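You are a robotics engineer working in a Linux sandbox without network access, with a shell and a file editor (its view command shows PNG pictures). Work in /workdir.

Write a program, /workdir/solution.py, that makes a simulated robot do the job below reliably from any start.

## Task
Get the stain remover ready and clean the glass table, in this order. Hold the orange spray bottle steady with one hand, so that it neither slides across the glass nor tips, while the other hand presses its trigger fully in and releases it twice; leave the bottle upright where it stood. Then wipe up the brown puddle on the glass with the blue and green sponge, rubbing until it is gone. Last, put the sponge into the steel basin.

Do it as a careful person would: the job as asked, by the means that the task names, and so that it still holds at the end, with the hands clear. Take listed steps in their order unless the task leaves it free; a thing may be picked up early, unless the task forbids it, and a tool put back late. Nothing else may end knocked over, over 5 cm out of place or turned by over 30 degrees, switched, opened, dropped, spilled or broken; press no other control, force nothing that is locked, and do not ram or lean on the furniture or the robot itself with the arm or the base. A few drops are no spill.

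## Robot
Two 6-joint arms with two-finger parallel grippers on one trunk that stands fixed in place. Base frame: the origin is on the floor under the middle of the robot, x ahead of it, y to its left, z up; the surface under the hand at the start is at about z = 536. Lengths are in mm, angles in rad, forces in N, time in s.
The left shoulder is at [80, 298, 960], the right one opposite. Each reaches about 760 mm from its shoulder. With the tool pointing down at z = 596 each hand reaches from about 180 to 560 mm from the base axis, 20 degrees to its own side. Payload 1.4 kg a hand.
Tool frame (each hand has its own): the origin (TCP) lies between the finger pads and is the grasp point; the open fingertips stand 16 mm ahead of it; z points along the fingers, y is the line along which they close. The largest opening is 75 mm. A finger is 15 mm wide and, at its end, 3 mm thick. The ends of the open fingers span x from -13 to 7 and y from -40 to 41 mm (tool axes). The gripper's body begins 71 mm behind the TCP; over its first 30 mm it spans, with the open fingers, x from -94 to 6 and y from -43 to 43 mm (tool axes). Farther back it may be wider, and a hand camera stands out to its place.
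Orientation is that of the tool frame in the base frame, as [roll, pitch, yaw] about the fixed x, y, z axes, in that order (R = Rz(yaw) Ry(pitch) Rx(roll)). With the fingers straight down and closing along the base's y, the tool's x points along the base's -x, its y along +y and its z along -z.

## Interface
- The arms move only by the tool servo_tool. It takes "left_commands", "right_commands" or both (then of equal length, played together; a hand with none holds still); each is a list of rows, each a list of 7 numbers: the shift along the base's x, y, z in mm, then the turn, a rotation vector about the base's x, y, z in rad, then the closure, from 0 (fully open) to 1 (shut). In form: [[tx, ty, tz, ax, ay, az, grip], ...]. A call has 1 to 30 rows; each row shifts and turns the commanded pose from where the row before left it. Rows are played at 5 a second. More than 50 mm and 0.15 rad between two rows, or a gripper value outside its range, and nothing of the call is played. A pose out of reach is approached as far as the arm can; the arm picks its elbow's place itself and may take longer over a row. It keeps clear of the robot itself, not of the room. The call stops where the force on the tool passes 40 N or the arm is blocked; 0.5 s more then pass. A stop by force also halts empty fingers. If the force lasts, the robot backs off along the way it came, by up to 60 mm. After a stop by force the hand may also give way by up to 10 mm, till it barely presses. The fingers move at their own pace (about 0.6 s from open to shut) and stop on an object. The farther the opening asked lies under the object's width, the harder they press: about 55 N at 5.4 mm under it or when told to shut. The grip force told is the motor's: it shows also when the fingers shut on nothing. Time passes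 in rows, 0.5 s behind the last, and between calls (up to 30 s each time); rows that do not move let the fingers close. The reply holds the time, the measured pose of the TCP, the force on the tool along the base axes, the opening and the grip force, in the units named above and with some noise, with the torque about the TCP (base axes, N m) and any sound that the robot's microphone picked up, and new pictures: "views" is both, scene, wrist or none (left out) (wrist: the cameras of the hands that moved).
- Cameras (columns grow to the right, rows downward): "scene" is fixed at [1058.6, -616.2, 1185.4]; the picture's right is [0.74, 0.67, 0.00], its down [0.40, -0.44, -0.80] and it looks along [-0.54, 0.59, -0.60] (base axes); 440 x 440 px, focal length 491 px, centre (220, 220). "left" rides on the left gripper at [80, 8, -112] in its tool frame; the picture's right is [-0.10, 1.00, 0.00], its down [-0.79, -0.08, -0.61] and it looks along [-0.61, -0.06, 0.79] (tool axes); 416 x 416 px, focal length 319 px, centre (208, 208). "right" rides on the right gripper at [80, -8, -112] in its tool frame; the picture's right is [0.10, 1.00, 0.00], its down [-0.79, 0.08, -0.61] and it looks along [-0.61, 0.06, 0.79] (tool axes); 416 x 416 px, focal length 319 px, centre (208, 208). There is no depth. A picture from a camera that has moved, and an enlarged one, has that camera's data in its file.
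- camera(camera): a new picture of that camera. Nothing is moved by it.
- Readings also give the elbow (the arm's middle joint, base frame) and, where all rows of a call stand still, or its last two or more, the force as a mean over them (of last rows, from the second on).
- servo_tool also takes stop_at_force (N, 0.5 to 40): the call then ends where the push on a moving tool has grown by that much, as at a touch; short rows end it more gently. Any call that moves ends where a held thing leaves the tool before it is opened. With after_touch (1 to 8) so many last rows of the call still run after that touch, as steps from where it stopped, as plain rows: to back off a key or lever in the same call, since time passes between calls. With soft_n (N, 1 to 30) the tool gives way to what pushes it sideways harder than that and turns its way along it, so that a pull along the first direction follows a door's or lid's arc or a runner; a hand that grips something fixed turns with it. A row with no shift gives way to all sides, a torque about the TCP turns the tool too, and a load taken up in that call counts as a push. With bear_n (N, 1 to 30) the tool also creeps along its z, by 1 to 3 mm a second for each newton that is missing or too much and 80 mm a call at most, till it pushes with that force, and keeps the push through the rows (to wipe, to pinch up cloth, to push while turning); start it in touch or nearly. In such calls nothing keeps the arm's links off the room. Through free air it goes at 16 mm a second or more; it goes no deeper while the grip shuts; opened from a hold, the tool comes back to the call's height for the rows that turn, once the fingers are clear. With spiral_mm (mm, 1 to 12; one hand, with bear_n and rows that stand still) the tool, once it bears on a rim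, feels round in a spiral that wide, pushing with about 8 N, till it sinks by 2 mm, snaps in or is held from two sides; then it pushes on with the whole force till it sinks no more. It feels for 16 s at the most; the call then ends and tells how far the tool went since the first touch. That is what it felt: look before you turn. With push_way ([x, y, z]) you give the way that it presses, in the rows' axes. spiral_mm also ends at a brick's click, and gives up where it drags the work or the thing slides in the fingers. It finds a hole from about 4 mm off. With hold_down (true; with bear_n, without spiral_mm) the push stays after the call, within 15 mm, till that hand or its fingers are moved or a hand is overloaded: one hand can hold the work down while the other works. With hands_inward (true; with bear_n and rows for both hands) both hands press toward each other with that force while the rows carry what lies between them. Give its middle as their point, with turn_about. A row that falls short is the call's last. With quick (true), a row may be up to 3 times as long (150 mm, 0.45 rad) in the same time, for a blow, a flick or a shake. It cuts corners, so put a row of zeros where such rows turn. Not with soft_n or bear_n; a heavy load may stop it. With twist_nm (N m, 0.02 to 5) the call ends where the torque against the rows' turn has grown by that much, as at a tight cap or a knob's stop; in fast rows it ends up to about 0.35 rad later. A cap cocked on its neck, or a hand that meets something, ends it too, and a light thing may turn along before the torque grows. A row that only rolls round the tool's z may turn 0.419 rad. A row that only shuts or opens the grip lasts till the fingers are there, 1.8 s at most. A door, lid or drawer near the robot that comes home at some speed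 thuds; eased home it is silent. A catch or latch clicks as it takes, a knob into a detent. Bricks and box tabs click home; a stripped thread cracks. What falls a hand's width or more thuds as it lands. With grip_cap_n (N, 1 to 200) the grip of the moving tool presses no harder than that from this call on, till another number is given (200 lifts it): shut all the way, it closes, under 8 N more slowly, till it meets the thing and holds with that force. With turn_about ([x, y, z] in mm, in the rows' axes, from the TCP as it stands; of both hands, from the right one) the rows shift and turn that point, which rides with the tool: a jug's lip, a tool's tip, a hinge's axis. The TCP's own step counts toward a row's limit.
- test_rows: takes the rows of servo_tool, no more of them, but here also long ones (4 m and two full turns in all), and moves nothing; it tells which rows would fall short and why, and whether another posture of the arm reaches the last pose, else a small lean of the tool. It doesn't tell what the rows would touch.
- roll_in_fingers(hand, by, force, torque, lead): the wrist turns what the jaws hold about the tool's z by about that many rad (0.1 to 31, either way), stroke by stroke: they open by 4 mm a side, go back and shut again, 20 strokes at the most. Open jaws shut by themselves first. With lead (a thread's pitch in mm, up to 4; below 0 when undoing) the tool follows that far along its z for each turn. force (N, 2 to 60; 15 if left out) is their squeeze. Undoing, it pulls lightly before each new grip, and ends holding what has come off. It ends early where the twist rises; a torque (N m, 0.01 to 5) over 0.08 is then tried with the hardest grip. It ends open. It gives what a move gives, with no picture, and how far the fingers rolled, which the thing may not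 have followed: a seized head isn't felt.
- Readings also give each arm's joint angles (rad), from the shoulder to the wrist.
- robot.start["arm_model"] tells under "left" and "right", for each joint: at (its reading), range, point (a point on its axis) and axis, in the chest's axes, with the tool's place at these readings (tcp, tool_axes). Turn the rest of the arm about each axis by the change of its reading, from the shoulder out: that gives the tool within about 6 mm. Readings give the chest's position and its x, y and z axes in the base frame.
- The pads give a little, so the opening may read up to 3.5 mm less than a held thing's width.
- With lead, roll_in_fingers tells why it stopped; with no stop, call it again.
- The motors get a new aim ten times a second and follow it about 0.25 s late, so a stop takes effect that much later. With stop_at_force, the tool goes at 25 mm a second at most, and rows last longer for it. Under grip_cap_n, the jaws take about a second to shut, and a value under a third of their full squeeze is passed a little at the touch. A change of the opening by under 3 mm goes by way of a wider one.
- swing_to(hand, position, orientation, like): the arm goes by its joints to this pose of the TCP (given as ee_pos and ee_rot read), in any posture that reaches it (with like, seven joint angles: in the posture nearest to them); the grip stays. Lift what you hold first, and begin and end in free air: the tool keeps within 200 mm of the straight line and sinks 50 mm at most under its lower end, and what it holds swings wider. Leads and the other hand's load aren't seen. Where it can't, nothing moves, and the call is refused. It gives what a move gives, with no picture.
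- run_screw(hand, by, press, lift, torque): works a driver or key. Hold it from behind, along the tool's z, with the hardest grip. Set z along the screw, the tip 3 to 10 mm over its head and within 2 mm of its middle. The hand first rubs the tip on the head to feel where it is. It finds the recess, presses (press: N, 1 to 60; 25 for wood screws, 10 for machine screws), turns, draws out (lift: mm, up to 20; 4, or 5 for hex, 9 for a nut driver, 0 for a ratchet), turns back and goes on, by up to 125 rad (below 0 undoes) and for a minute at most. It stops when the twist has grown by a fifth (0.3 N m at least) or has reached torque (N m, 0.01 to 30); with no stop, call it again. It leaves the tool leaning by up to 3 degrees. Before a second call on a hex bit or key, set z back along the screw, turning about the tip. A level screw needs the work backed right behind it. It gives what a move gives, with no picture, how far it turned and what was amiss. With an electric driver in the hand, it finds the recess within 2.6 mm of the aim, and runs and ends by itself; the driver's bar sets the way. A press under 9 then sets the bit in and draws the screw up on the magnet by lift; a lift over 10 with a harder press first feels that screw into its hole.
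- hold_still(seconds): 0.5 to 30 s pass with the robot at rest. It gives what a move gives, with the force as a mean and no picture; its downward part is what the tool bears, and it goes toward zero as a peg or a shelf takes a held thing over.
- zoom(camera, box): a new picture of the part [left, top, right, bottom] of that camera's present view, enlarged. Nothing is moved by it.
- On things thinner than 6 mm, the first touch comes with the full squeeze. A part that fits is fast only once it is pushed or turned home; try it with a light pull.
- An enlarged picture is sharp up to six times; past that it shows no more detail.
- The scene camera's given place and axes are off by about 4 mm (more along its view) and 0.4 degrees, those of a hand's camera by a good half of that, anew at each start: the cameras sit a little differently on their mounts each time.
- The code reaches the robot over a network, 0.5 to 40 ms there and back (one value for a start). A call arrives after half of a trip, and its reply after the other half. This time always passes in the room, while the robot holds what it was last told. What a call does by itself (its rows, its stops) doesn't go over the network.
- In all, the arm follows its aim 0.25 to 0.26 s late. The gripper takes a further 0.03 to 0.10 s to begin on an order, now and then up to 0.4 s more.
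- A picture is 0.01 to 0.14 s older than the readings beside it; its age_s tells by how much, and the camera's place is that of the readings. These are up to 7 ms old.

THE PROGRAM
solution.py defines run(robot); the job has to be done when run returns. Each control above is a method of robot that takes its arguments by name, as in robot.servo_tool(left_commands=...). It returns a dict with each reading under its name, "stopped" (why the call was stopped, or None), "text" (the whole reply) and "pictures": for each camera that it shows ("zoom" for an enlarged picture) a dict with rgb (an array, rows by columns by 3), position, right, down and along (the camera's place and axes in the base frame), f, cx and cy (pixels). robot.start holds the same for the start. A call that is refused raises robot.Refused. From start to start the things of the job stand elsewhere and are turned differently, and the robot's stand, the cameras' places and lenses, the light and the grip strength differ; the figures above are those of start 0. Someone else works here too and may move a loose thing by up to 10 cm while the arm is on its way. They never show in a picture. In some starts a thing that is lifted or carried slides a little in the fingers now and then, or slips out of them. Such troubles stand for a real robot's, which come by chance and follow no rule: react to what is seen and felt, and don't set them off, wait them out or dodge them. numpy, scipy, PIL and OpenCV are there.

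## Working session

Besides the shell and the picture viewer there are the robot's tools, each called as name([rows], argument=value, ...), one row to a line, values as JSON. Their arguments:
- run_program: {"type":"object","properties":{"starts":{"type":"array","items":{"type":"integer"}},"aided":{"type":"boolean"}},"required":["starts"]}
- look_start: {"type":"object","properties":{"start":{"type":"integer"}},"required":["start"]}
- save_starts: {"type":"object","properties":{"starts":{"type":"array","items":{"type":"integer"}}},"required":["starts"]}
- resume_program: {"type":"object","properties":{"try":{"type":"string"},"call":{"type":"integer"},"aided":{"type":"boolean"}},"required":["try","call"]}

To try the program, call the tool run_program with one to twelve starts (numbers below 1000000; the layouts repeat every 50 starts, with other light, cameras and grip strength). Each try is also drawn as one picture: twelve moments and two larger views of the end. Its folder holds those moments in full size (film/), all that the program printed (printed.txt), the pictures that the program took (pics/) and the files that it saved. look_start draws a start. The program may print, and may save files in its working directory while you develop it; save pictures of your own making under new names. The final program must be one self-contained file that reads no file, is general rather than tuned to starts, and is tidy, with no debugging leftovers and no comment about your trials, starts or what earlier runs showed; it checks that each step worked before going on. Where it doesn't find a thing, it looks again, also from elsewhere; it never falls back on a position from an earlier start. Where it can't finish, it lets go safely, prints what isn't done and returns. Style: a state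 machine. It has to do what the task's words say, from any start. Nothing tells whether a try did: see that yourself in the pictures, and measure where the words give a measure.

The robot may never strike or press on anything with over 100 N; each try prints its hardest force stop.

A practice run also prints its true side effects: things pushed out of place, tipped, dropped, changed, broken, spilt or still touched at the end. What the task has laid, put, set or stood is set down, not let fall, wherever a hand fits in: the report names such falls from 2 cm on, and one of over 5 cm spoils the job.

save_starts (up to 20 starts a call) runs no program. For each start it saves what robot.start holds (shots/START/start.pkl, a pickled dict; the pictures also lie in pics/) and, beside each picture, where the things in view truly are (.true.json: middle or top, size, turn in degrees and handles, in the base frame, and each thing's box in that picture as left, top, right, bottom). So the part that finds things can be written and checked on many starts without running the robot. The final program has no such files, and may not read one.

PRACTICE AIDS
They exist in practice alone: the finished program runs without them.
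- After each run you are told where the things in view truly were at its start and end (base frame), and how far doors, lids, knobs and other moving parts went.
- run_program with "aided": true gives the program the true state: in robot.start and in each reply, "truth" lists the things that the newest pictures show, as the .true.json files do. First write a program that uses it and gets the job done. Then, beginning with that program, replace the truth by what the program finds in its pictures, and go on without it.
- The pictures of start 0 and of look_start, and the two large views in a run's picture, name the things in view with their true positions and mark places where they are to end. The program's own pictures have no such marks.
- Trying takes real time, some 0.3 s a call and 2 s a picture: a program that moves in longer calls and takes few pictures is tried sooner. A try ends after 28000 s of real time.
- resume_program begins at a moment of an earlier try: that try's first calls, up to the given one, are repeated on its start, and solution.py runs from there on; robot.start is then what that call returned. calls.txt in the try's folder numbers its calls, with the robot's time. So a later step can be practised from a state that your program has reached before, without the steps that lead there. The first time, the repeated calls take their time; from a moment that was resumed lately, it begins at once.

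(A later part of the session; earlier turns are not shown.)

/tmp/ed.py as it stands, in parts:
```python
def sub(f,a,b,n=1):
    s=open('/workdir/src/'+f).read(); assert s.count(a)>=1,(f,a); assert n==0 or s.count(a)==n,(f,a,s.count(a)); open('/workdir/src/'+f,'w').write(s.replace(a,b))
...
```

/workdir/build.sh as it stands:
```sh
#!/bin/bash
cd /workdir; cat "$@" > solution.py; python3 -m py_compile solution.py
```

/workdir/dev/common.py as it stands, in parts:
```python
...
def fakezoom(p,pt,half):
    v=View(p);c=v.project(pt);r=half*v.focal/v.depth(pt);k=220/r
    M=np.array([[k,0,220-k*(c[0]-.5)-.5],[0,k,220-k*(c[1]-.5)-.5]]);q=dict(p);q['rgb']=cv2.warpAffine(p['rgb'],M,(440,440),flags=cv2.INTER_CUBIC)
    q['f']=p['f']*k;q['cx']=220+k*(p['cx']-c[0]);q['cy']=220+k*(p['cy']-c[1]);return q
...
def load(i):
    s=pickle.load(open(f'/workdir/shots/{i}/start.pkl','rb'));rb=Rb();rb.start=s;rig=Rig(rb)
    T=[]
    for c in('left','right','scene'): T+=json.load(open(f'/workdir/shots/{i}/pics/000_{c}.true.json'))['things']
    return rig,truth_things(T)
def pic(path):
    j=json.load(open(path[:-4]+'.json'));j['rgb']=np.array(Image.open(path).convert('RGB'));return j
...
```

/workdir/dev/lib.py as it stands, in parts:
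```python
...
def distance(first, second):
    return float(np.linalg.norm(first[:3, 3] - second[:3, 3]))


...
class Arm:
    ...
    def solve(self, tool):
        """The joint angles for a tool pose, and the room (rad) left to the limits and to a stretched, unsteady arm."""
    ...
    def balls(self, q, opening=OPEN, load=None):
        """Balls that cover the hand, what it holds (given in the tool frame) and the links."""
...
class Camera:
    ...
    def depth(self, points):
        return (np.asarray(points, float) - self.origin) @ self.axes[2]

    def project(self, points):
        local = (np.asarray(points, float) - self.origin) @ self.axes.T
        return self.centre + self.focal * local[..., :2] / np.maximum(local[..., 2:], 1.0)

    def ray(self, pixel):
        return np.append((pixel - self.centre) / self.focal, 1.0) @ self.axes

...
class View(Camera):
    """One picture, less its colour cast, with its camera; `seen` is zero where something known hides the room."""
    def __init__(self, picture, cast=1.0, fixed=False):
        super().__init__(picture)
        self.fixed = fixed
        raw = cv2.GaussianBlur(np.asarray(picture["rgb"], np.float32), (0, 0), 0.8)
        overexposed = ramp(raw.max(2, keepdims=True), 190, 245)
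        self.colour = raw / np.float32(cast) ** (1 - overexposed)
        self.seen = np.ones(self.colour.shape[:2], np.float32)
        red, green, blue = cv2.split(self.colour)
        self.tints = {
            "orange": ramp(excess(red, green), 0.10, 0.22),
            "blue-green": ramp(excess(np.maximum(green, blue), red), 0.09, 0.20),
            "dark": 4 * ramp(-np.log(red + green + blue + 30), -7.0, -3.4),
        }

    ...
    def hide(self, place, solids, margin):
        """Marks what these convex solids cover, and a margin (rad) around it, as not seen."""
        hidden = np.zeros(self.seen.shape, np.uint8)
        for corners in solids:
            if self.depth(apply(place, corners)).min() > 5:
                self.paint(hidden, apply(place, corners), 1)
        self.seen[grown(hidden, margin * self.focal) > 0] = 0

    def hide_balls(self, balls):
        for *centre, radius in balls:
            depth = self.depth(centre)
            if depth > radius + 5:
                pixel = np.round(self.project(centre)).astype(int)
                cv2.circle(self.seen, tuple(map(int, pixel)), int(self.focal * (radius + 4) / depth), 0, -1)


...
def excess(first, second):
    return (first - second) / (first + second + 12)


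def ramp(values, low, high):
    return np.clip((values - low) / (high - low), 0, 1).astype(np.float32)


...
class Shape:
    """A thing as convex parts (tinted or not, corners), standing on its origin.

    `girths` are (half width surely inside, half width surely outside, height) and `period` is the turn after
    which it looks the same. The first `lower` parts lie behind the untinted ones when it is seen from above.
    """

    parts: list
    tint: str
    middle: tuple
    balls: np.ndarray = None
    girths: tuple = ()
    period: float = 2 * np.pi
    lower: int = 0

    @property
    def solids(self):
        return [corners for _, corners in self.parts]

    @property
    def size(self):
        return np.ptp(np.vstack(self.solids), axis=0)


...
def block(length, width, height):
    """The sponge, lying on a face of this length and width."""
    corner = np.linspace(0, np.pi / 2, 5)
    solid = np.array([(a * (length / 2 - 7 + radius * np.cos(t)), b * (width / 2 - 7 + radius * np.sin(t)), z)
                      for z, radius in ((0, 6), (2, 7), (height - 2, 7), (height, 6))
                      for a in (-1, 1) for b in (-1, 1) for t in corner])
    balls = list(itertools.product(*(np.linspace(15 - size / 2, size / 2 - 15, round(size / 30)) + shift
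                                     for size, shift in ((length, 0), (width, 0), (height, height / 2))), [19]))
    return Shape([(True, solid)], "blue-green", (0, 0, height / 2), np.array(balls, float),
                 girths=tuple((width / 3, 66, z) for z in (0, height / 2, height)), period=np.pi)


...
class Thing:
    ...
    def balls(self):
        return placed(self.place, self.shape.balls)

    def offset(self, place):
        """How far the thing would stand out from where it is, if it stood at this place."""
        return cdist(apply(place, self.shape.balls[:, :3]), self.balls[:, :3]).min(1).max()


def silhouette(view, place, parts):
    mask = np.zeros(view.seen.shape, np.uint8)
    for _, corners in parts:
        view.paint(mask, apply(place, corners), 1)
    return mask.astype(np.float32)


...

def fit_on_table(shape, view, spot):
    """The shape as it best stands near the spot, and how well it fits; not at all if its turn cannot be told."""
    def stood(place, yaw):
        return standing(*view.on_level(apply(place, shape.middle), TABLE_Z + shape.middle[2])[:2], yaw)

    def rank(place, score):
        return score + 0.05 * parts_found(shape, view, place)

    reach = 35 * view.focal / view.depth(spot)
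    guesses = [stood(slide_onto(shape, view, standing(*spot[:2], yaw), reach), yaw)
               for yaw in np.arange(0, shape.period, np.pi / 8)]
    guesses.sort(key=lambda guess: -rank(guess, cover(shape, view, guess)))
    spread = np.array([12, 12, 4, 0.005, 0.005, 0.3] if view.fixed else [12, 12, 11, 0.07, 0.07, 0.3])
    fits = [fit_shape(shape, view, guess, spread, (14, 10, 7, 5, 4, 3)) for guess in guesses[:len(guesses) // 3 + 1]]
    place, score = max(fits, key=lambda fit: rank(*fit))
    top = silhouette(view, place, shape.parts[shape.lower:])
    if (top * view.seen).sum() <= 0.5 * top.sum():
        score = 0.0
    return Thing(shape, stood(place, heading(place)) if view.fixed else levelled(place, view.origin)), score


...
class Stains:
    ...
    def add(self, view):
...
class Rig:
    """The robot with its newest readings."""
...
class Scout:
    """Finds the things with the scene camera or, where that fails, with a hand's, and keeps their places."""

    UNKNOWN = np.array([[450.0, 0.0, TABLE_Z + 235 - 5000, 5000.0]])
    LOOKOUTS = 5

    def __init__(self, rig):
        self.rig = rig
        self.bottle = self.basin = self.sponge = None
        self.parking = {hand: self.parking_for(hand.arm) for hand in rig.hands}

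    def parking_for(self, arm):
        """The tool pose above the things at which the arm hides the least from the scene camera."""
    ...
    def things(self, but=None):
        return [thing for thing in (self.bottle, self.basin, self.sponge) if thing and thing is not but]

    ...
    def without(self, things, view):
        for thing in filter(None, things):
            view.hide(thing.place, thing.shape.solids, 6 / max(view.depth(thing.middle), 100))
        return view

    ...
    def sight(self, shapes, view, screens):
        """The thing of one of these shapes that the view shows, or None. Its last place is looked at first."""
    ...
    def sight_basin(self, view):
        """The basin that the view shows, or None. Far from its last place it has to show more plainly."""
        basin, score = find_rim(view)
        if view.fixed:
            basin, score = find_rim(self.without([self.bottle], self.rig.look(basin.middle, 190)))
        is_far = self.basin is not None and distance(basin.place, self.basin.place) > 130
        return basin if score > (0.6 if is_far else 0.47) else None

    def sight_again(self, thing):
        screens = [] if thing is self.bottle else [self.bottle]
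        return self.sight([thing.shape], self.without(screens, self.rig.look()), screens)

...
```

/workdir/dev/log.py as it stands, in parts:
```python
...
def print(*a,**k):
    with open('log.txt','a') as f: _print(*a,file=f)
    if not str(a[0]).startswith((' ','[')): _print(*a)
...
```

View /workdir/a.png

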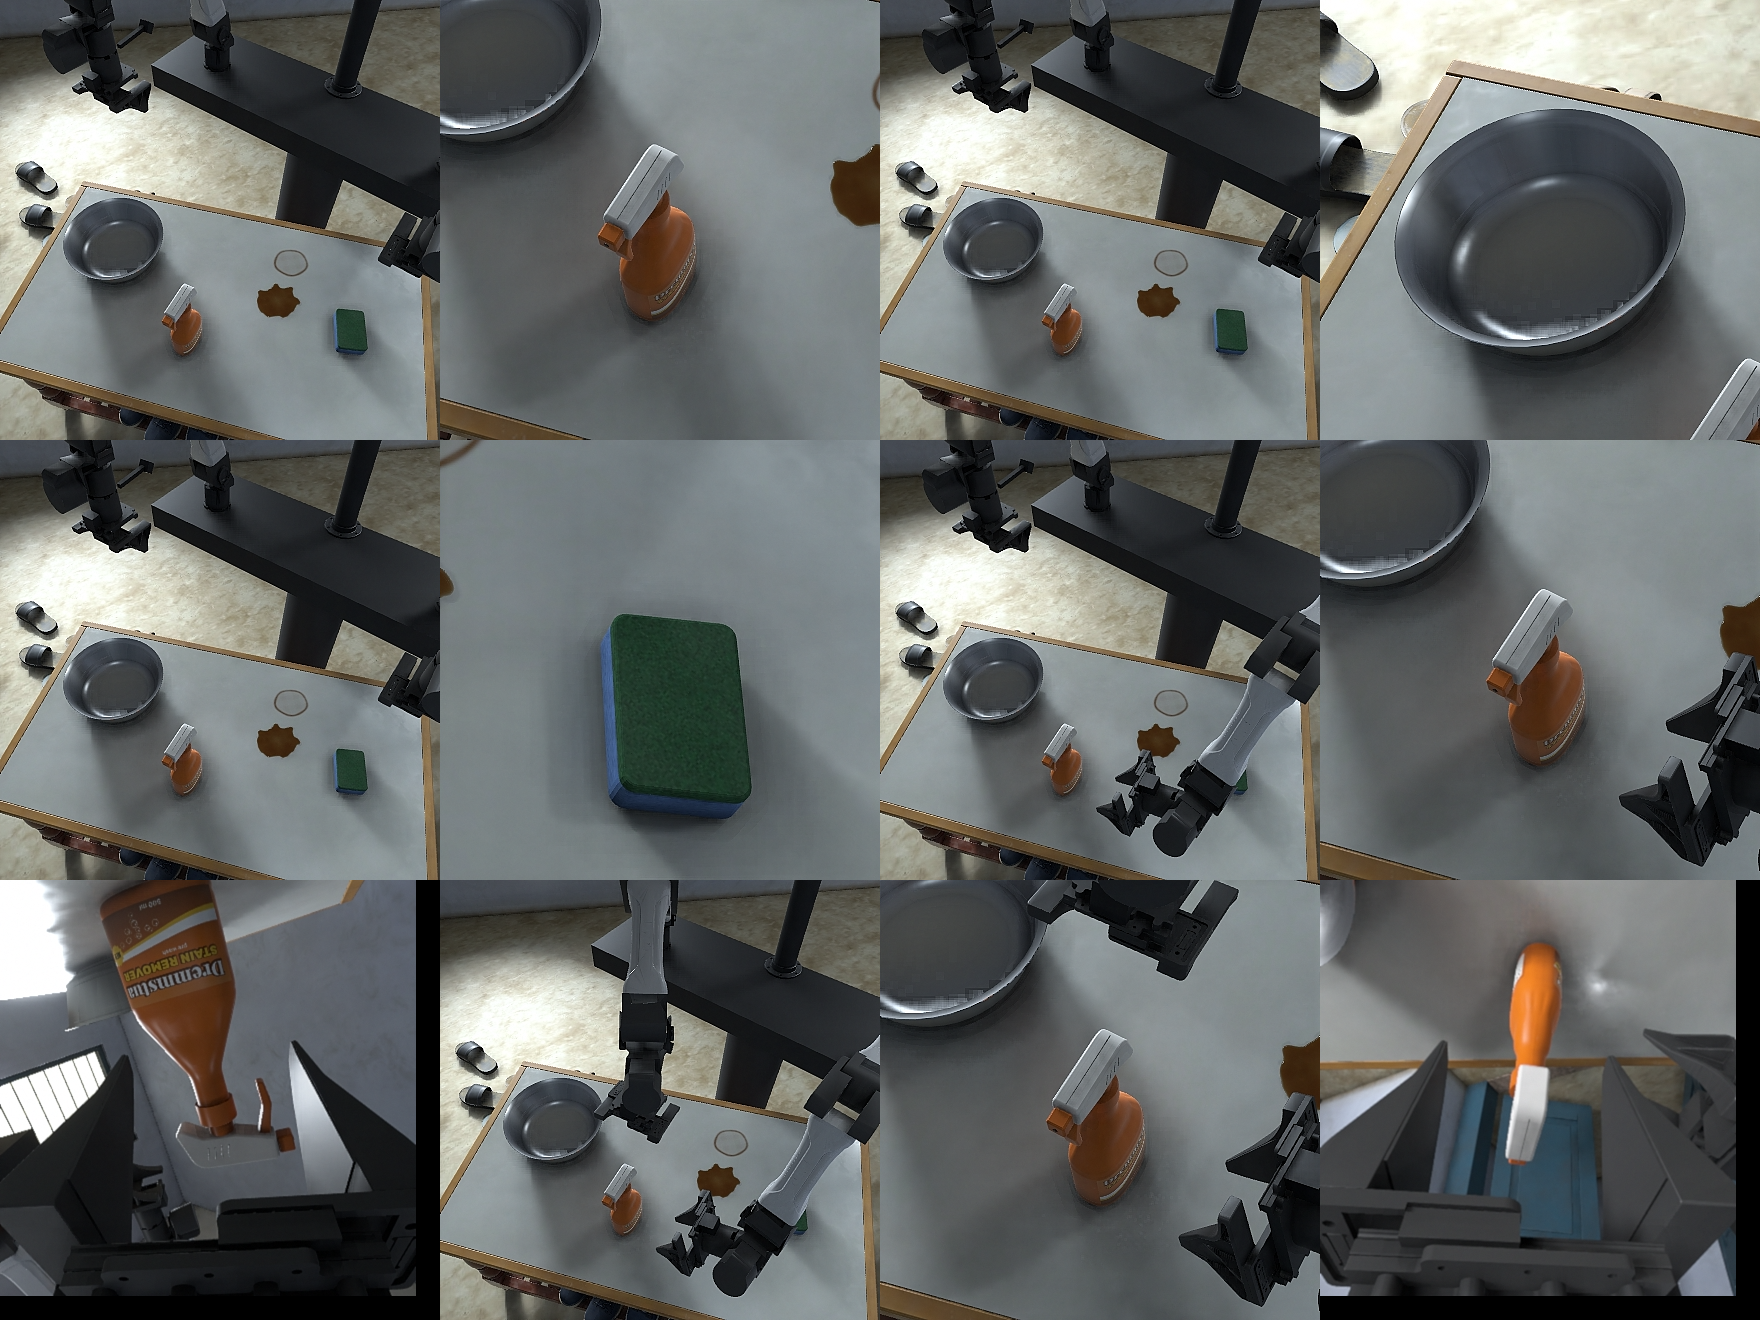

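```bash
cd /workdir; PYTHONPATH=/tmp python3 - <<'E'
from ed import sub, between
sub('30_vision.py','''            "dark": 4''','''            "green": ramp(excess(green, np.maximum(red, blue)), 0.04, 0.10),
            "dark": 4''')
sub('30_vision.py','''def silhouette(view, place, parts):
    mask = np.zeros(view.seen.shape, np.uint8)''','''def silhouette(view, place, parts, border=0):
    mask = np.zeros(np.add(view.seen.shape, 2 * border), np.uint8)''')
sub('30_vision.py','''The first `lower` parts lie behind the untinted ones when it is seen from above.
''','''The first `lower` parts lie behind the untinted ones when it is seen from above.
    The `mark` is a tint that shows on some of it and tells it from other things.
''')
sub('30_vision.py','''    lower: int = 0
''','''    lower: int = 0
    mark: str = None
''')
sub('30_vision.py','period=np.pi)','period=np.pi, mark="green")')
sub('40_finding.py','''    top = silhouette(view, place, shape.parts[shape.lower:])
    if (top * view.seen).sum() <= 0.5 * top.sum():
        score = 0.0
''','''    score *= is_plain(shape, view, place)
''')
sub('40_finding.py','''def fit_on_table(shape, view, spot):
    """The shape as it best stands near the spot, and how well it fits; not at all if its turn cannot be told."""''','''def is_plain(shape, view, place):
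    """Whether the shape shows its mark at this place, and enough of its top to tell how it is turned."""
    top = silhouette(view, place, shape.parts[shape.lower:], 200)
    shown = silhouette(view, place, shape.parts) * view.seen
    return ((top * np.pad(view.seen, 200)).sum() > 0.5 * top.sum() and
            (shown * view.tints[shape.mark or shape.tint]).sum() > 0.04 * shown.sum())


def fit_on_table(shape, view, spot):
    """The shape as it best stands near the spot, and how well it fits there."""''')
sub('65_scout.py','''        screens = [] if thing is self.bottle else [self.bottle]
        return self.sight([thing.shape], self.without(screens, self.rig.look()), screens)''','''        """The thing as the scene camera shows it at or near its last place, or None."""
        screens = [] if thing is self.bottle else [self.bottle]
        sighted = self.sight([thing.shape], self.without(screens, self.rig.look()), screens)
        return sighted if sighted and distance(sighted.place, thing.place) < self.NEAR else None''')
sub('65_scout.py','self.basin.place) > 130','self.basin.place) > self.NEAR')
sub('65_scout.py','    LOOKOUTS = 5','    LOOKOUTS, NEAR = 5, 135.0')
E
awk 'length>120' src/*; cd dev; cat ../src/[0-9]* > lib.py; cat > t_fp.py <<'E'
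from common import *
import lib,os,glob
from multiprocessing import Pool
_f=lib.fit_on_table;S=[]
def f(shape,v,spot):
    r=_f(shape,v,spot);m=silhouette(v,r[0].place,shape.parts)*v.seen
    S.append((round(r[1],2),r[0].place[:2,3].round().tolist(),round(float((m*v.tints['green']).sum()/m.sum().clip(1)),2)));return r
lib.fit_on_table=f
def one(i):
    if isinstance(i,str):
        rig,T=load(int(i.split('start')[1])%50);s=rig.robot.start;s['pictures']['scene']=pic(sorted(glob.glob(i+'/pics/*scene.png'))[1]);rig=Rig(rig.robot);sc=Scout(rig)
        arms=[h.arm.balls(h.arm.solve(sc.parking[h])[0]) for h in rig.hands]
    else: rig,T=load(i);sc=Scout(rig);arms=[h.balls() for h in rig.hands]
    p=rig.robot.start['pictures']['scene'];out=[]
    for name in T:
      for hidden in(0,1):
        def look(around=None,radius=0):
            q=p
            if around is not None:
                c=rig.camera;half=np.clip(radius*c.focal/c.depth(around),30,c.size.min()/2);m=np.clip(c.project(around),half,c.size-half)
                pt=c.origin+c.ray(m)*1000;q=fakezoom(p,pt,half*1000/c.focal)
            v=View(q,rig.cast,True)
            for a in arms: v.hide_balls(a+[0,0,0,6])
            if hidden: v.hide(T[name].place,T[name].shape.solids,0.04)
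            return v
        rig.look=look;S.clear();sc.bottle=T.get('bottle') if name!='bottle' else None
        th=getattr(sc,'sight_'+name)(sc.without([sc.bottle],look()))
        out.append((i,name,hidden,None if th is None else round(T[name].offset(th.place)),max(S,default=None)))
    return out
with Pool(2) as P: R=sum(P.map(one,sorted(map(int,os.listdir('../shots')))+sorted(glob.glob('../runs/08[1-9]_start*'))),[])
pickle.dump(R,open('/tmp/fp.pkl','wb'))
for name in('bottle','sponge','basin'):
    print(name,'missed',[r[0] for r in R if r[1]==name and not r[2] and r[3] is None])
    print(name,'wrong',[r for r in R if r[1]==name and r[3] is not None and (r[2] or r[3]>28)])
    print(name,'best false',sorted([(r[4],str(r[0])) for r in R if r[1]==name and r[2] and r[4]])[-5:])
print('green',sorted(r[4][2] for r in R if r[1]=='sponge' and not r[2] and r[3] is not None)[:12])
E
time python3 t_fp.py
```

```text
bottle missed [11, 613, 658, 677]
bottle wrong [(609, 'bottle', 0, 53, (np.float64(0.7), [630.0, 90.0], 0.0))]
bottle best false [((np.float64(0.59), [71.0, 416.0], 0.0), '../runs/081_start1010'), ((np.float64(0.59), [198.0, 511.0], 0.0), '75'), ((np.float64(0.6), [76.0, 373.0], 0.0), '624'), ((np.float64(0.61), [67.0, 345.0], 0.0), '669'), ((np.float64(0.62), [75.0, 387.0], 0.0), '19')]
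sponge missed [0, 602, 604, 611, 619, 672, '../runs/081_start1002', '../runs/081_start928', '../runs/082_start1006']
sponge wrong []
sponge best false [((np.float64(0.0), [847.0, 296.0], 0.0), '650'), ((np.float64(0.0), [848.0, 250.0], 0.0), '13'), ((np.float64(0.0), [854.0, 273.0], 0.0), '2'), ((np.float64(0.37), [93.0, 584.0], 0.75), '0'), ((np.float64(0.43), [118.0, 613.0], 0.75), '676')]
basin missed []
basin wrong []
basin best false []
green [0.5, 0.51, 0.52, 0.53, 0.55, 0.55, 0.55, 0.56, 0.57, 0.57, 0.58, 0.58]
real	4m33.202s
user	8m43.750s
sys	0m3.739s
```

```bash
cd /workdir; ./build.sh src/[0-9]* dev/log.py
```

```text
(no output)
```

run_program(starts=[1008,1002,928,1006,1018,1019,1020,1022,1024,1025,1027,1029])

```text
start 1008: the program ran to its end; ended at 219 s after 160 calls; force stops 0; side effects: none; picture: runs/083_start1008/film.png
truly, at the start (base frame, mm): small spray bottle middle [587.0, 7.0, 648.0], turned -170.0 degrees; small spray bottle trigger middle [617.0, 12.0, 716.0], turned to -0.0 degrees (shut 0.0, open 20.0); sponge middle [344.0, 296.0, 552.0]; steel basin middle [504.0, -291.0, 575.0], turned -65.0 degrees
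truly, at the end (base frame, mm): small spray bottle middle [586.0, 9.0, 648.0], turned -170.0 degrees; small spray bottle trigger middle [616.0, 14.0, 716.0], turned to -0.0 degrees (shut 0.0, open 20.0); sponge middle [501.0, -284.0, 556.0]; steel basin middle [504.0, -291.0, 575.0], turned -65.0 degrees
truly, parts that move: small spray bottle trigger turns from 0 (shut) to 20 (open) degrees: -0 at the start, -0 to 20 on the way, -0 at the end
The job is done.

start 1002: the program ran to its end; ended at 230 s after 170 calls; force stops 0; side effects: none; picture: runs/083_start1002/film.png
truly, at the start (base frame, mm): small spray bottle middle [602.0, 59.0, 648.0], turned 176.0 degrees; small spray bottle trigger middle [633.0, 57.0, 716.0], turned to -0.0 degrees (shut 0.0, open 20.0); sponge middle [578.0, 272.0, 552.0]; steel basin middle [570.0, -215.0, 575.0], turned 32.0 degrees
truly, at the end (base frame, mm): small spray bottle middle [601.0, 60.0, 648.0], turned 176.0 degrees; small spray bottle trigger middle [632.0, 58.0, 716.0], turned to -0.0 degrees (shut 0.0, open 20.0); sponge middle [565.0, -204.0, 556.0]; steel basin middle [570.0, -215.0, 575.0], turned 32.0 degrees
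truly, parts that move: small spray bottle trigger turns from 0 (shut) to 20 (open) degrees: -0 at the start, -0 to 20 on the way, -0 at the end
The job is done.

start 928: the program ran to its end; ended at 232 s after 177 calls; force stops 0; side effects: none; picture: runs/083_start928/film.png
truly, at the start (base frame, mm): small spray bottle middle [554.0, 195.0, 648.0], turned -54.0 degrees; small spray bottle trigger middle [536.0, 219.0, 716.0], turned to -0.0 degrees (shut 0.0, open 20.0); sponge middle [573.0, 323.0, 552.0]; steel basin middle [551.0, -225.0, 575.0], turned 146.0 degrees
truly, at the end (base frame, mm): small spray bottle middle [553.0, 194.0, 648.0], turned -54.0 degrees; small spray bottle trigger middle [535.0, 219.0, 716.0], turned to -0.0 degrees (shut 0.0, open 20.0); sponge middle [535.0, -231.0, 556.0]; steel basin middle [551.0, -225.0, 575.0], turned 146.0 degrees
truly, parts that move: small spray bottle trigger turns from 0 (shut) to 20 (open) degrees: -0 at the start, -0 to 20 on the way, -0 at the end
The job is done.

start 1006: the program ran to its end; ended at 228 s after 187 calls; force stops 0; side effects: sponge was let fall 2 cm into its place; picture: runs/083_start1006/film.png
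truly, at the start (base frame, mm): small spray bottle middle [565.0, -3.0, 648.0], turned 93.0 degrees; small spray bottle trigger middle [566.0, -33.0, 716.0], turned to -0.0 degrees (shut 0.0, open 20.0); sponge middle [568.0, 272.0, 552.0]; steel basin middle [740.0, -244.0, 575.0], turned -120.0 degrees
truly, at the end (base frame, mm): small spray bottle middle [563.0, -3.0, 648.0], turned 92.0 degrees; small spray bottle trigger middle [564.0, -33.0, 716.0], turned to -0.0 degrees (shut 0.0, open 20.0); sponge middle [726.0, -238.0, 556.0]; steel basin middle [740.0, -244.0, 575.0], turned -120.0 degrees
truly, parts that move: small spray bottle trigger turns from 0 (shut) to 20 (open) degrees: -0 at the start, -0 to 20 on the way, -0 at the end
The job is done.

start 1018: the program ran to its end; ended at 240 s after 178 calls; force stops 0; side effects: none; picture: runs/083_start1018/film.png
truly, at the start (base frame, mm): small spray bottle middle [444.0, -39.0, 648.0], turned 78.0 degrees; small spray bottle trigger middle [438.0, -69.0, 716.0], turned to -0.0 degrees (shut 0.0, open 20.0); sponge middle [508.0, 146.0, 552.0]; steel basin middle [494.0, -320.0, 575.0], turned 72.0 degrees
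truly, at the end (base frame, mm): small spray bottle middle [443.0, -41.0, 648.0], turned 76.0 degrees; small spray bottle trigger middle [436.0, -70.0, 716.0], turned to -0.0 degrees (shut 0.0, open 20.0); sponge middle [498.0, -305.0, 556.0]; steel basin middle [494.0, -320.0, 575.0], turned 72.0 degrees
truly, parts that move: small spray bottle trigger turns from 0 (shut) to 20 (open) degrees: -0 at the start, -0 to 17.7 on the way, -0 at the end
The job is done.

start 1019: the program ran to its end; ended at 216 s after 159 calls; force stops 0; side effects: none; picture: runs/083_start1019/film.png
truly, at the start (base frame, mm): small spray bottle middle [472.0, -128.0, 648.0], turned 38.0 degrees; small spray bottle trigger middle [448.0, -146.0, 716.0], turned to -0.0 degrees (shut 0.0, open 20.0); sponge middle [423.0, 320.0, 552.0]; steel basin middle [713.0, -282.0, 575.0], turned 147.0 degrees
truly, at the end (base frame, mm): small spray bottle middle [472.0, -126.0, 648.0], turned 37.0 degrees; small spray bottle trigger middle [447.0, -145.0, 716.0], turned to -0.0 degrees (shut 0.0, open 20.0); sponge middle [688.0, -288.0, 556.0]; steel basin middle [713.0, -282.0, 575.0], turned 147.0 degrees
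truly, parts that move: small spray bottle trigger turns from 0 (shut) to 20 (open) degrees: -0 at the start, -0 to 20 on the way, -0 at the end
The job is done.

start 1020: the program ran to its end; ended at 244 s after 172 calls; force stops 0; side effects: none; picture: runs/083_start1020/film.png
truly, at the start (base frame, mm): small spray bottle middle [591.0, 164.0, 648.0], turned 77.0 degrees; small spray bottle trigger middle [584.0, 134.0, 716.0], turned to -0.0 degrees (shut 0.0, open 20.0); sponge middle [547.0, 409.0, 552.0]; steel basin middle [518.0, -265.0, 575.0], turned 160.0 degrees
truly, at the end (base frame, mm): small spray bottle middle [588.0, 164.0, 648.0], turned 77.0 degrees; small spray bottle trigger middle [582.0, 134.0, 716.0], turned to -0.0 degrees (shut 0.0, open 20.0); sponge middle [518.0, -254.0, 556.0]; steel basin middle [518.0, -265.0, 575.0], turned 160.0 degrees
truly, parts that move: small spray bottle trigger turns from 0 (shut) to 20 (open) degrees: -0 at the start, -0 to 20 on the way, -0 at the end
The job is done.

start 1022: the program ran to its end; ended at 265 s after 196 calls; force stops 0; side effects: none; picture: runs/083_start1022/film.png
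truly, at the start (base frame, mm): small spray bottle middle [562.0, 96.0, 648.0], turned 57.0 degrees; small spray bottle trigger middle [545.0, 71.0, 716.0], turned to -0.0 degrees (shut 0.0, open 20.0); sponge middle [455.0, 252.0, 552.0]; steel basin middle [535.0, -279.0, 575.0], turned 144.0 degrees
truly, at the end (base frame, mm): small spray bottle middle [561.0, 97.0, 648.0], turned 56.0 degrees; small spray bottle trigger middle [544.0, 71.0, 716.0], turned to -0.0 degrees (shut 0.0, open 20.0); sponge middle [532.0, -265.0, 556.0]; steel basin middle [535.0, -279.0, 575.0], turned 144.0 degrees
truly, parts that move: small spray bottle trigger turns from 0 (shut) to 20 (open) degrees: -0 at the start, -0 to 20 on the way, -0 at the end
Setback while taking hold of the bottle: the hands have to change roles
The job is done.

start 1024: the program ran to its end; ended at 226 s after 156 calls; force stops 0; side effects: none; picture: runs/083_start1024/film.png
truly, at the start (base frame, mm): small spray bottle middle [449.0, -118.0, 648.0], turned -81.0 degrees; small spray bottle trigger middle [444.0, -88.0, 716.0], turned to -0.0 degrees (shut 0.0, open 20.0); sponge middle [540.0, 151.0, 552.0]; steel basin middle [659.0, -270.0, 575.0], turned -125.0 degrees
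truly, at the end (base frame, mm): small spray bottle middle [451.0, -123.0, 648.0], turned -81.0 degrees; small spray bottle trigger middle [446.0, -93.0, 716.0], turned to -0.0 degrees (shut 0.0, open 20.0); sponge middle [652.0, -278.0, 556.0]; steel basin middle [659.0, -270.0, 575.0], turned -125.0 degrees
truly, parts that move: small spray bottle trigger turns from 0 (shut) to 20 (open) degrees: -0 at the start, -0 to 20 on the way, -0 at the end
The job is done.

start 1025: the program ran to its end; ended at 215 s after 151 calls; force stops 0; side effects: none; picture: runs/083_start1025/film.png
truly, at the start (base frame, mm): small spray bottle middle [641.0, 29.0, 648.0], turned 131.0 degrees; small spray bottle trigger middle [660.0, 6.0, 716.0], turned to -0.0 degrees (shut 0.0, open 20.0); sponge middle [572.0, 240.0, 552.0]; steel basin middle [526.0, -212.0, 575.0], turned 99.0 degrees
truly, at the end (base frame, mm): small spray bottle middle [639.0, 29.0, 648.0], turned 130.0 degrees; small spray bottle trigger middle [659.0, 5.0, 716.0], turned to -0.0 degrees (shut 0.0, open 20.0); sponge middle [530.0, -221.0, 556.0]; steel basin middle [526.0, -212.0, 575.0], turned 99.0 degrees
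truly, parts that move: small spray bottle trigger turns from 0 (shut) to 20 (open) degrees: -0 at the start, -0 to 20 on the way, -0 at the end
The job is done.

start 1027: the program ran to its end; ended at 245 s after 182 calls; force stops 0; side effects: none; picture: runs/083_start1027/film.png
truly, at the start (base frame, mm): small spray bottle middle [403.0, -105.0, 648.0], turned 112.0 degrees; small spray bottle trigger middle [414.0, -133.0, 716.0], turned to -0.0 degrees (shut 0.0, open 20.0); sponge middle [481.0, 198.0, 552.0]; steel basin middle [587.0, -387.0, 575.0], turned -136.0 degrees
truly, at the end (base frame, mm): small spray bottle middle [403.0, -107.0, 648.0], turned 112.0 degrees; small spray bottle trigger middle [415.0, -135.0, 716.0], turned to -0.0 degrees (shut 0.0, open 20.0); sponge middle [581.0, -377.0, 556.0]; steel basin middle [587.0, -387.0, 575.0], turned -136.0 degrees
truly, parts that move: small spray bottle trigger turns from 0 (shut) to 20 (open) degrees: -0 at the start, -0 to 20 on the way, -0 at the end
The job is done.

start 1029: the program ran to its end; ended at 221 s after 160 calls; force stops 0; side effects: none; picture: runs/083_start1029/film.png
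truly, at the start (base frame, mm): small spray bottle middle [580.0, -32.0, 648.0], turned -27.0 degrees; small spray bottle trigger middle [553.0, -19.0, 716.0], turned to -0.0 degrees (shut 0.0, open 20.0); sponge middle [506.0, 186.0, 552.0]; steel basin middle [465.0, -240.0, 575.0], turned 178.0 degrees
truly, at the end (base frame, mm): small spray bottle middle [582.0, -34.0, 648.0], turned -26.0 degrees; small spray bottle trigger middle [554.0, -20.0, 716.0], turned to -0.0 degrees (shut 0.0, open 20.0); sponge middle [469.0, -228.0, 556.0]; steel basin middle [465.0, -240.0, 575.0], turned 178.0 degrees
truly, parts that move: small spray bottle trigger turns from 0 (shut) to 20 (open) degrees: -0 at the start, -0 to 20 on the way, -0 at the end
The job is done.
```

```bash
cd /workdir; grep -v "fit \|rim " runs/083_start1018/log.txt | head -42 | cut -c1-200; awk '$1>=55 && $1<=95' runs/083_start1018/moves.txt | cut -c1-260; grep -h -A12 "reach_trigger" runs/0[678]*_start*18/log.txt runs/0[678]*_start*68/log.txt | grep "home"; ls runs/083_start1018/film
```

```text
[0] t=0 survey
[12] t=6 aim
     [18] see left orange [0.9, 0.9] c0.90 d[11.5 -6.4 16.2] r[ 2.3 -1.2 -2.2] rel[ 41.8 -63.8 183.2] sh[0. 0. 0.] tw[0. 0. 0.]
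     [23] see right orange [0.83, 0.82] c0.84 d[ 6.9 10.5 -1.1] r[-0.3 -0.6  2. ] rel[ 71.7   1.7 307.5] sh[0. 0. 0.] tw[0. 0. 0.]
[23] t=32 take_hold
     home right [  5.    0.  214.6] z [0.0, 0.0, -1.0]  room0.29 gap36
     [26] see right orange [0.86, 0.86] c0.76 d[0.8 1.5 4.2] r[ 0.7 -0.6 -0.2] rel[  5.9   1.5 265. ] sh[ -7.7 -10.9   0.8] tw[ 0.3  0.6 -2. ]
     [28] see right orange [0.86] c0.77 d[0.7 0.5 1.4] r[ 0.  -0.2 -0.1] rel[  6.5  -1.  252.4] sh[ -7.7 -10.9   0.8] tw[ 0.3  0.6 -2. ]
     [34] see right orange [0.89] c0.82 d[-1.6 -1.4 -0.1] r[-0.2  0.1  0.2] rel[  2.8   2.5 215.2] sh[ -7.7 -10.9   0.8] tw[ 0.3  0.6 -2. ]
     [36] see right orange [0.86] c0.82 d[0.1 0.9 0.9] r[ 0.1 -0.1  0.1] rel[  6.   -0.1 213.2] sh[ -7.7 -10.9   0.8] tw[ 0.3  0.6 -2. ]
     miss [1.  0.1 1.5] [-0.   0.2 -0.2]
    holder right 23.8 53.8
[39] t=46 reach_trigger
     [40] see left orange [0.9, 0.89] c0.89 d[-0.7  0.5 -0.8] r[ 0.1 -0.1 -0.2] rel[ 41.2 -62.7 183.2] sh[ -9.8   5.  -13.5] tw[-2.3  1.2  2.2]
   ! text 41 test_rows left hand would fall short: row 1 (row 1: the arm would meet the other arm; short by 30.0 mm and 0.07 rad; another posture of the arm reaches the last pose)
     [45] see left orange [0.88, 0.88] c0.87 d[-3.1 -2.7 -0.3] r[-0.   0.1  0.4] rel[ 39.4 -31.7 189.5] sh[ -8.9   4.3 -12.5] tw[-2.4  1.3  2.4]
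     home left [ 10.3   7.2 161. ] z [-0.49, 0.69, -0.53] (+1, 32, 35, -0) m 7.5 room0.21 gap22
     [49] see left orange [0.87, 0.87] c0.87 d[ 2.   1.6 -0.4] r[-0.1 -0.2  0.2] rel[ 38.1 -32.5 189.9] sh[ -6.1   7.2 -12.3] tw[-2.4  1.2  2. ]
     [57] see left orange [0.85] c0.86 d[ 0.3  0.5 -1.2] r[0.  0.1 0.1] rel[ 31.4 -21.5 185.6] sh[ -6.1   7.2 -12.3] tw[-2.4  1.2  2. ]
     [63] see left orange [0.85] c0.83 d[-0.5 -0.1 -0.2] r[0.1 0.  0.1] rel[ 21.   -7.9 171.1] sh[ -6.1   7.2 -12.3] tw[-2.4  1.2  2. ]
     [68] see left orange [0.84] c0.72 d[-0.5 -1.1  0.6] r[ 0.  -0.4  0. ] rel[ 10.8   7.5 160.2] sh[ -6.1   7.2 -12.3] tw[-2.4  1.2  2. ]
     miss [-0.7  0.6  0.4] [-0.6 -0.1  0.1]
[68] t=64 pump
     trigger 47.7 24.6 58.0 49.4 None None
     trigger 74.6 0.0 58.0 49.4 None None
     [72] see left orange [0.84] c0.75 d[-0.5 -0.2 -0.6] r[ 0.2  0.1 -0.9] rel[ 10.7   5.5 160.9] sh[ -6.1   7.2 -12.3] tw[-2.4  1.2  2. ]
     [77] see left orange [0.83] c0.75 d[0.6 0.5 0.6] r[-0.1  0.1  0. ] rel[ 10.2   6.1 159.4] sh[ -6.1   7.2 -12.3] tw[-2.4  1.2  2. ]
     [79] see left orange [0.85] c0.72 d[-0.  -0.2 -0.1] r[-0.1  0.  -0.1] rel[  9.8   7.4 161.3] sh[ -6.1   7.2 -12.3] tw[-2.4  1.2  2. ]
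[79] t=74 pump
     trigger 48.3 23.6 58.0 49.4 None None
     trigger 74.5 0.0 58.0 49.4 None None
[82] t=81 release
   ! refused 83 swing_to was refused: it found no way there; nothing moved
   ! text 86 servo_tool left hand out of reach, approached as far as the arm can: row 3 (row 3: the arm would meet the other arm; short by 9.0 mm and 0.0 rad)
   ! text 87 servo_tool left hand out of reach, approached as far as the arm can: row 1 (row 1: the arm would meet the other arm; short by 20.0 mm and 0.017 rad)
   ! text 88 servo_tool left hand out of reach, approached as far as the arm can: row 1 (row 1: the arm would meet the other arm; short by 29.0 mm and 0.017 rad)
   ! refused 89 swing_to was refused: it found no way there; nothing moved
[101] t=107 find_puddle
    stains 6144 [365.2 115.6 536. ]
[103] t=107 pick
     [108] see left blue-green [0.98, 0.98] c0.95 d[ -4.7   7.6 -13.5] r[-0.7  2.7  0.3] rel[-24.7  -3.5 125.5] sh[ -6.1   7.2 -12.3] tw[-2.4  1.2  2. ]
     home left [-4.  0. 21.] z [0.0, 0.0, -1.0]  room0.18 gap412
55 left 1 sum [ 0.2  0.4 -0.8] [ 0.7  1.3 -0.5] from [421.8 -64.7 735.1] pos [419.8, -65.3, 732.2] rot [3.058, -1.103, 0.484] q [1.127, 1.389, 0.0, 1.14, 0.508, 2.672, -1.646] F [-0.1, -2.7, -1.9] 75.0 0.1 
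56 left 1 sum [ 0.2  0.4 -0.8] [ 0.7  1.3 -0.5] from [421.8 -64.7 735.1] pos [419.8, -65.2, 732.3] rot [3.058, -1.103, 0.484] q [1.127, 1.389, 0.0, 1.14, 0.508, 2.672, -1.646] F [0.1, -2.7, -1.3] 75.0 0.0 
58 left 3 sum [ 15.    6.3 -11.3] [ 0.4  1.2 -0.4] from [421.8 -64.6 735.2] pos [436.0, -62.9, 729.0] rot [3.073, -1.089, 0.462] q [1.093, 1.393, 0.0, 1.143, 0.433, 2.653, -1.731] F [0.2, -2.9, 0.4] 75.0 0.2 
59 left 1 sum [-0.7  2.1 -3.2] [ 1.   1.2 -0.3] from [437.2 -59.9 726.9] pos [435.3, -60.7, 724.6] rot [3.131, -1.077, 0.403] q [1.091, 1.391, 0.0, 1.155, 0.433, 2.641, -1.749] F [1.0, -6.4, -4.6] 75.0 0.0 
60 left 1 sum [-0.1  0.9 -1.7] [ 0.3  0.7 -0.2] from [436.6 -58.7 725.4] pos [435.5, -59.6, 722.9] rot [-3.136, -1.072, 0.389] q [1.091, 1.393, 0.0, 1.155, 0.438, 2.635, -1.751] F [-1.4, 1.1, 1.2] 75.0 0.1 
61 left 1 sum [ 0.   0.2 -1.1] [ 0.   0.4 -0.2] from [436.6 -58.4 724.9] pos [435.0, -59.3, 722.2] rot [-3.126, -1.065, 0.381] q [1.091, 1.393, 0.0, 1.155, 0.443, 2.63, -1.751] F [0.2, -0.5, 1.1] 75.0 0.1 
62 left 1 sum [ 0.   0.4 -1. ] [ 0.2  0.4 -0.2] from [436.8 -58.8 724.8] pos [434.7, -57.8, 717.6] rot [-3.115, -1.055, 0.361] q [1.087, 1.391, 0.0, 1.176, 0.415, 2.62, -1.77] F [1.2, -7.1, -4.1] 75.0 0.0 
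64 left 3 sum [ 15.2  10.3 -21.8] [1.  0.6 0. ] from [436.7 -58.5 723.5] pos [449.9, -47.7, 701.9] rot [-3.072, -1.051, 0.324] q [1.049, 1.433, 0.0, 1.161, 0.351, 2.611, -1.84] F [-0.4, -0.9, 0.2] 75.0 0.1 
65 left 1 sum [ 2.1 -7.2 14.5] [-1.3 -0.7 -0.1] from [451.4 -47.4 700. ] pos [450.8, -49.6, 702.9] rot [-3.086, -1.05, 0.337] q [1.049, 1.431, 0.0, 1.157, 0.349, 2.609, -1.84] F [0.9, -6.2, -4.5] 75.0 0.1 
66 left 1 sum [-1.6  3.1 -0.7] [0.6 0.1 0.1] from [453.5 -54.5 713.3] pos [449.8, -48.0, 703.4] rot [-3.076, -1.049, 0.33] q [1.051, 1.426, 0.0, 1.168, 0.347, 2.609, -1.84] F [2.1, -3.8, -2.9] 75.0 0.0 
67 left 1 sum [ 2.2 -4.   4. ] [-1.1 -0.6  0.1] from [451.5 -50.8 711.4] pos [451.2, -51.8, 707.4] rot [-3.111, -1.053, 0.361] q [1.051, 1.424, 0.0, 1.148, 0.36, 2.609, -1.831] F [2.5, -7.3, -5.8] 75.0 0.0 
69 left 3 sum [0. 0. 0.] [0. 0. 0.] from [453.9 -55.2 715.5] pos [451.7, -52.3, 707.6] rot [-3.124, -1.053, 0.375] q [1.051, 1.424, 0.0, 1.15, 0.351, 2.609, -1.829] F [1.3, -3.5, -2.3] 63.8 0.1 
70 left 7 sum [-4.1  6.5 -0.4] [ 1.   0.1 -0.2] from [453.9 -55.2 715.5] pos [448.9, -45.5, 705.6] rot [-3.053, -1.049, 0.303] q [1.049, 1.41, 0.0, 1.196, 0.339, 2.611, -1.852] F [2.9, -9.6, 0.2] 47.7 24.6 
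71 left 10 sum [ -0.   -2.1 -10. ] [0.7 0.5 0.1] from [449.9 -48.6 715.1] pos [448.6, -51.5, 707.4] rot [-3.073, -1.054, 0.33] q [1.056, 1.426, 0.0, 1.147, 0.38, 2.616, -1.826] F [-3.2, 4.2, 3.2] 74.6 0.0 
73 left 1 sum [ 2.7 -1.7  7.5] [-0.6 -0.1 -0.9] from [449.8 -50.8 705.1] pos [448.5, -49.4, 703.8] rot [-3.056, -1.054, 0.3] q [1.054, 1.422, 0.0, 1.176, 0.337, 2.615, -1.855] F [0.5, -1.7, -2.3] 74.6 0.1 
74 left 1 sum [ 0.5 -0.2  1.5] [ 0.  -0.3 -0. ] from [451.9 -51.9 711.5] pos [449.4, -50.6, 705.4] rot [-3.074, -1.056, 0.314] q [1.052, 1.419, 0.0, 1.178, 0.326, 2.615, -1.859] F [0.9, -5.8, -4.1] 74.6 0.1 
75 left 1 sum [-1.1 -1.7  0.5] [-0.  -0.  -0.3] from [452.1 -51.9 712.4] pos [448.3, -51.6, 705.3] rot [-3.074, -1.056, 0.313] q [1.056, 1.421, 0.0, 1.178, 0.326, 2.615, -1.859] F [-0.6, 3.1, 1.1] 74.6 0.1 
76 left 1 sum [1.5 1.2 0.7] [-0.  -0.1  0.1] from [450.9 -53.3 712.3] pos [449.9, -50.6, 706.5] rot [-3.075, -1.056, 0.316] q [1.052, 1.417, 0.0, 1.18, 0.325, 2.615, -1.862] F [1.0, -4.7, -3.7] 74.6 0.1 
78 left 1 sum [ 0.8 -0.1  0.5] [-0.3  0.3 -0.1] from [452.3 -51.9 712.7] pos [451.2, -50.7, 708.3] rot [-3.084, -1.054, 0.323] q [1.049, 1.408, 0.0, 1.187, 0.319, 2.609, -1.866] F [0.9, -5.4, -3.3] 74.6 0.1 
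80 left 3 sum [0. 0. 0.] [0. 0. 0.] from [453.2 -51.9 713.3] pos [451.5, -51.2, 708.4] rot [-3.088, -1.054, 0.324] q [1.049, 1.408, 0.0, 1.187, 0.314, 2.609, -1.868] F [-0.1, -2.8, -2.3] 64.4 0.1 
81 left 7 sum [-3.4  3.7  1.5] [-0.3 -0.3 -0. ] from [453.2 -51.9 713.3] pos [448.5, -46.0, 707.1] rot [-3.049, -1.049, 0.281] q [1.049, 1.389, 0.0, 1.239, 0.283, 2.606, -1.89] F [2.4, -4.0, -0.1] 48.3 23.6 
82 left 10 sum [ -0.4  -3.1 -10.5] [ 1.   0.8 -0.2] from [449.8 -48.2 714.8] pos [449.8, -52.0, 708.6] rot [-3.079, -1.051, 0.314] q [1.052, 1.407, 0.0, 1.189, 0.319, 2.609, -1.868] F [-2.2, 4.2, 3.4] 74.5 0.0 
84 left 1 sum [ 0.5 -0.7  4.3] [-0.3 -0.2  0.1] from [449.3 -51.3 704.3] pos [450.3, -52.5, 709.1] rot [-3.084, -1.052, 0.319] q [1.052, 1.407, 0.0, 1.189, 0.319, 2.609, -1.868] F [-0.4, -0.9, 0.1] 74.5 0.1 
85 left 3 sum [0. 0. 0.] [0. 0. 0.] from [449.8 -52.  708.6] pos [450.3, -52.4, 709.1] rot [-3.084, -1.052, 0.319] q [1.052, 1.407, 0.0, 1.189, 0.319, 2.609, -1.868] F [0.3, 0.5, -0.3] 74.5 0.2 
86 left 6 sum [-41.6 -24.1  37.6] [-1.3 -0.6  0. ] from [449.8 -52.  708.6] pos [437.0, -57.7, 715.1] rot [-3.077, -1.045, 0.311] q [1.082, 1.388, 0.0, 1.192, 0.386, 2.609, -1.813] F [1.6, -3.5, -3.3] 74.5 0.0 
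87 left 3 sum [-24.6 -15.5  24.3] [-0.7 -0.3 -0. ] from [432.8 -60.6 721.9] pos [437.0, -57.7, 715.1] rot [-3.077, -1.045, 0.311] q [1.082, 1.388, 0.0, 1.192, 0.386, 2.609, -1.813] F [1.5, -4.1, -3.9] 74.5 0.0 
88 left 2 sum [-24.4 -14.6  24.4] [-0.8 -0.5  0. ] from [432.6 -61.4 721.8] pos [437.0, -57.8, 715.1] rot [-3.077, -1.047, 0.31] q [1.082, 1.388, 0.0, 1.192, 0.386, 2.609, -1.813] F [1.2, -2.3, -3.8] 74.5 0.1 
90 right 1 sum [17.2  6.8 36.1] [ 1.2 -4.1 -0.8] from [426.6 -35.5 716.4] pos [444.8, -29.2, 754.7] rot [-3.12, 0.005, -1.759] q [0.679, 1.129, 0.0, 0.995, 1.0, 1.583, -0.705] F [6.0, 5.5, 0.2] 23.8 53.7 
91 right 3 sum [0. 0. 0.] [0. 0. 0.] from [443.8 -28.7 752.5] pos [444.5, -29.6, 755.2] rot [-3.124, 0.005, -1.756] q [0.677, 1.129, 0.0, 0.991, 1.005, 1.581, -0.709] F [0.1, 0.0, 1.1] 74.9 0.1 
92 right 6 sum [ 3.2  1.1 65.9] [ 0.5 -0.9 -0. ] from [443.8 -28.7 752.5] pos [444.5, -30.6, 809.1] rot [-3.126, 0.005, -1.756] q [0.675, 1.056, 0.0, 0.916, 1.155, 1.58, -0.71] F [-3.2, -3.3, -1.6] 74.9 0.1 
93 SWING right cmd was off [2.3 2.9 9. ] moved 1.1 F [5.0, 3.7, 0.3] 74.9 0.1
95 right 18 sum [-116.4 -300.7   92.4] [ 13.4  17.3 -77.4] from [444.5 -30.6 809.1] pos [328.8, -328.5, 899.8] rot [3.14, -0.002, -3.138] q [-0.091, 0.209, 0.0, 1.916, 1.019, 1.569, -0.094] F [5.7, 0.6, 1.1] 74.9 0.1 
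     home left [ 10.6   6.3 165.8] z [-0.52, 0.75, -0.41] (+1, 24, 35, 10) m 6.8 room0.29 gap28
     home right [ 14.6   0.1 157.4] z [0.22, 0.89, -0.41] (+1, 24,-14, -0) m 4.9 room0.14 gap21
     home left [ 10.3   7.2 161. ] z [-0.49, 0.69, -0.53] (+1, 32, 35, -0) m 7.5 room0.21 gap22
00_0s.png
01_7s.png
02_28s.png
03_51s.png
04_68s.png
05_90s.png
06_107s.png
07_129s.png
08_153s.png
09_190s.png
10_218s.png
11_240s.pnggrep: runs/0[678]*_start*68/log.txt: No such file or directory
```

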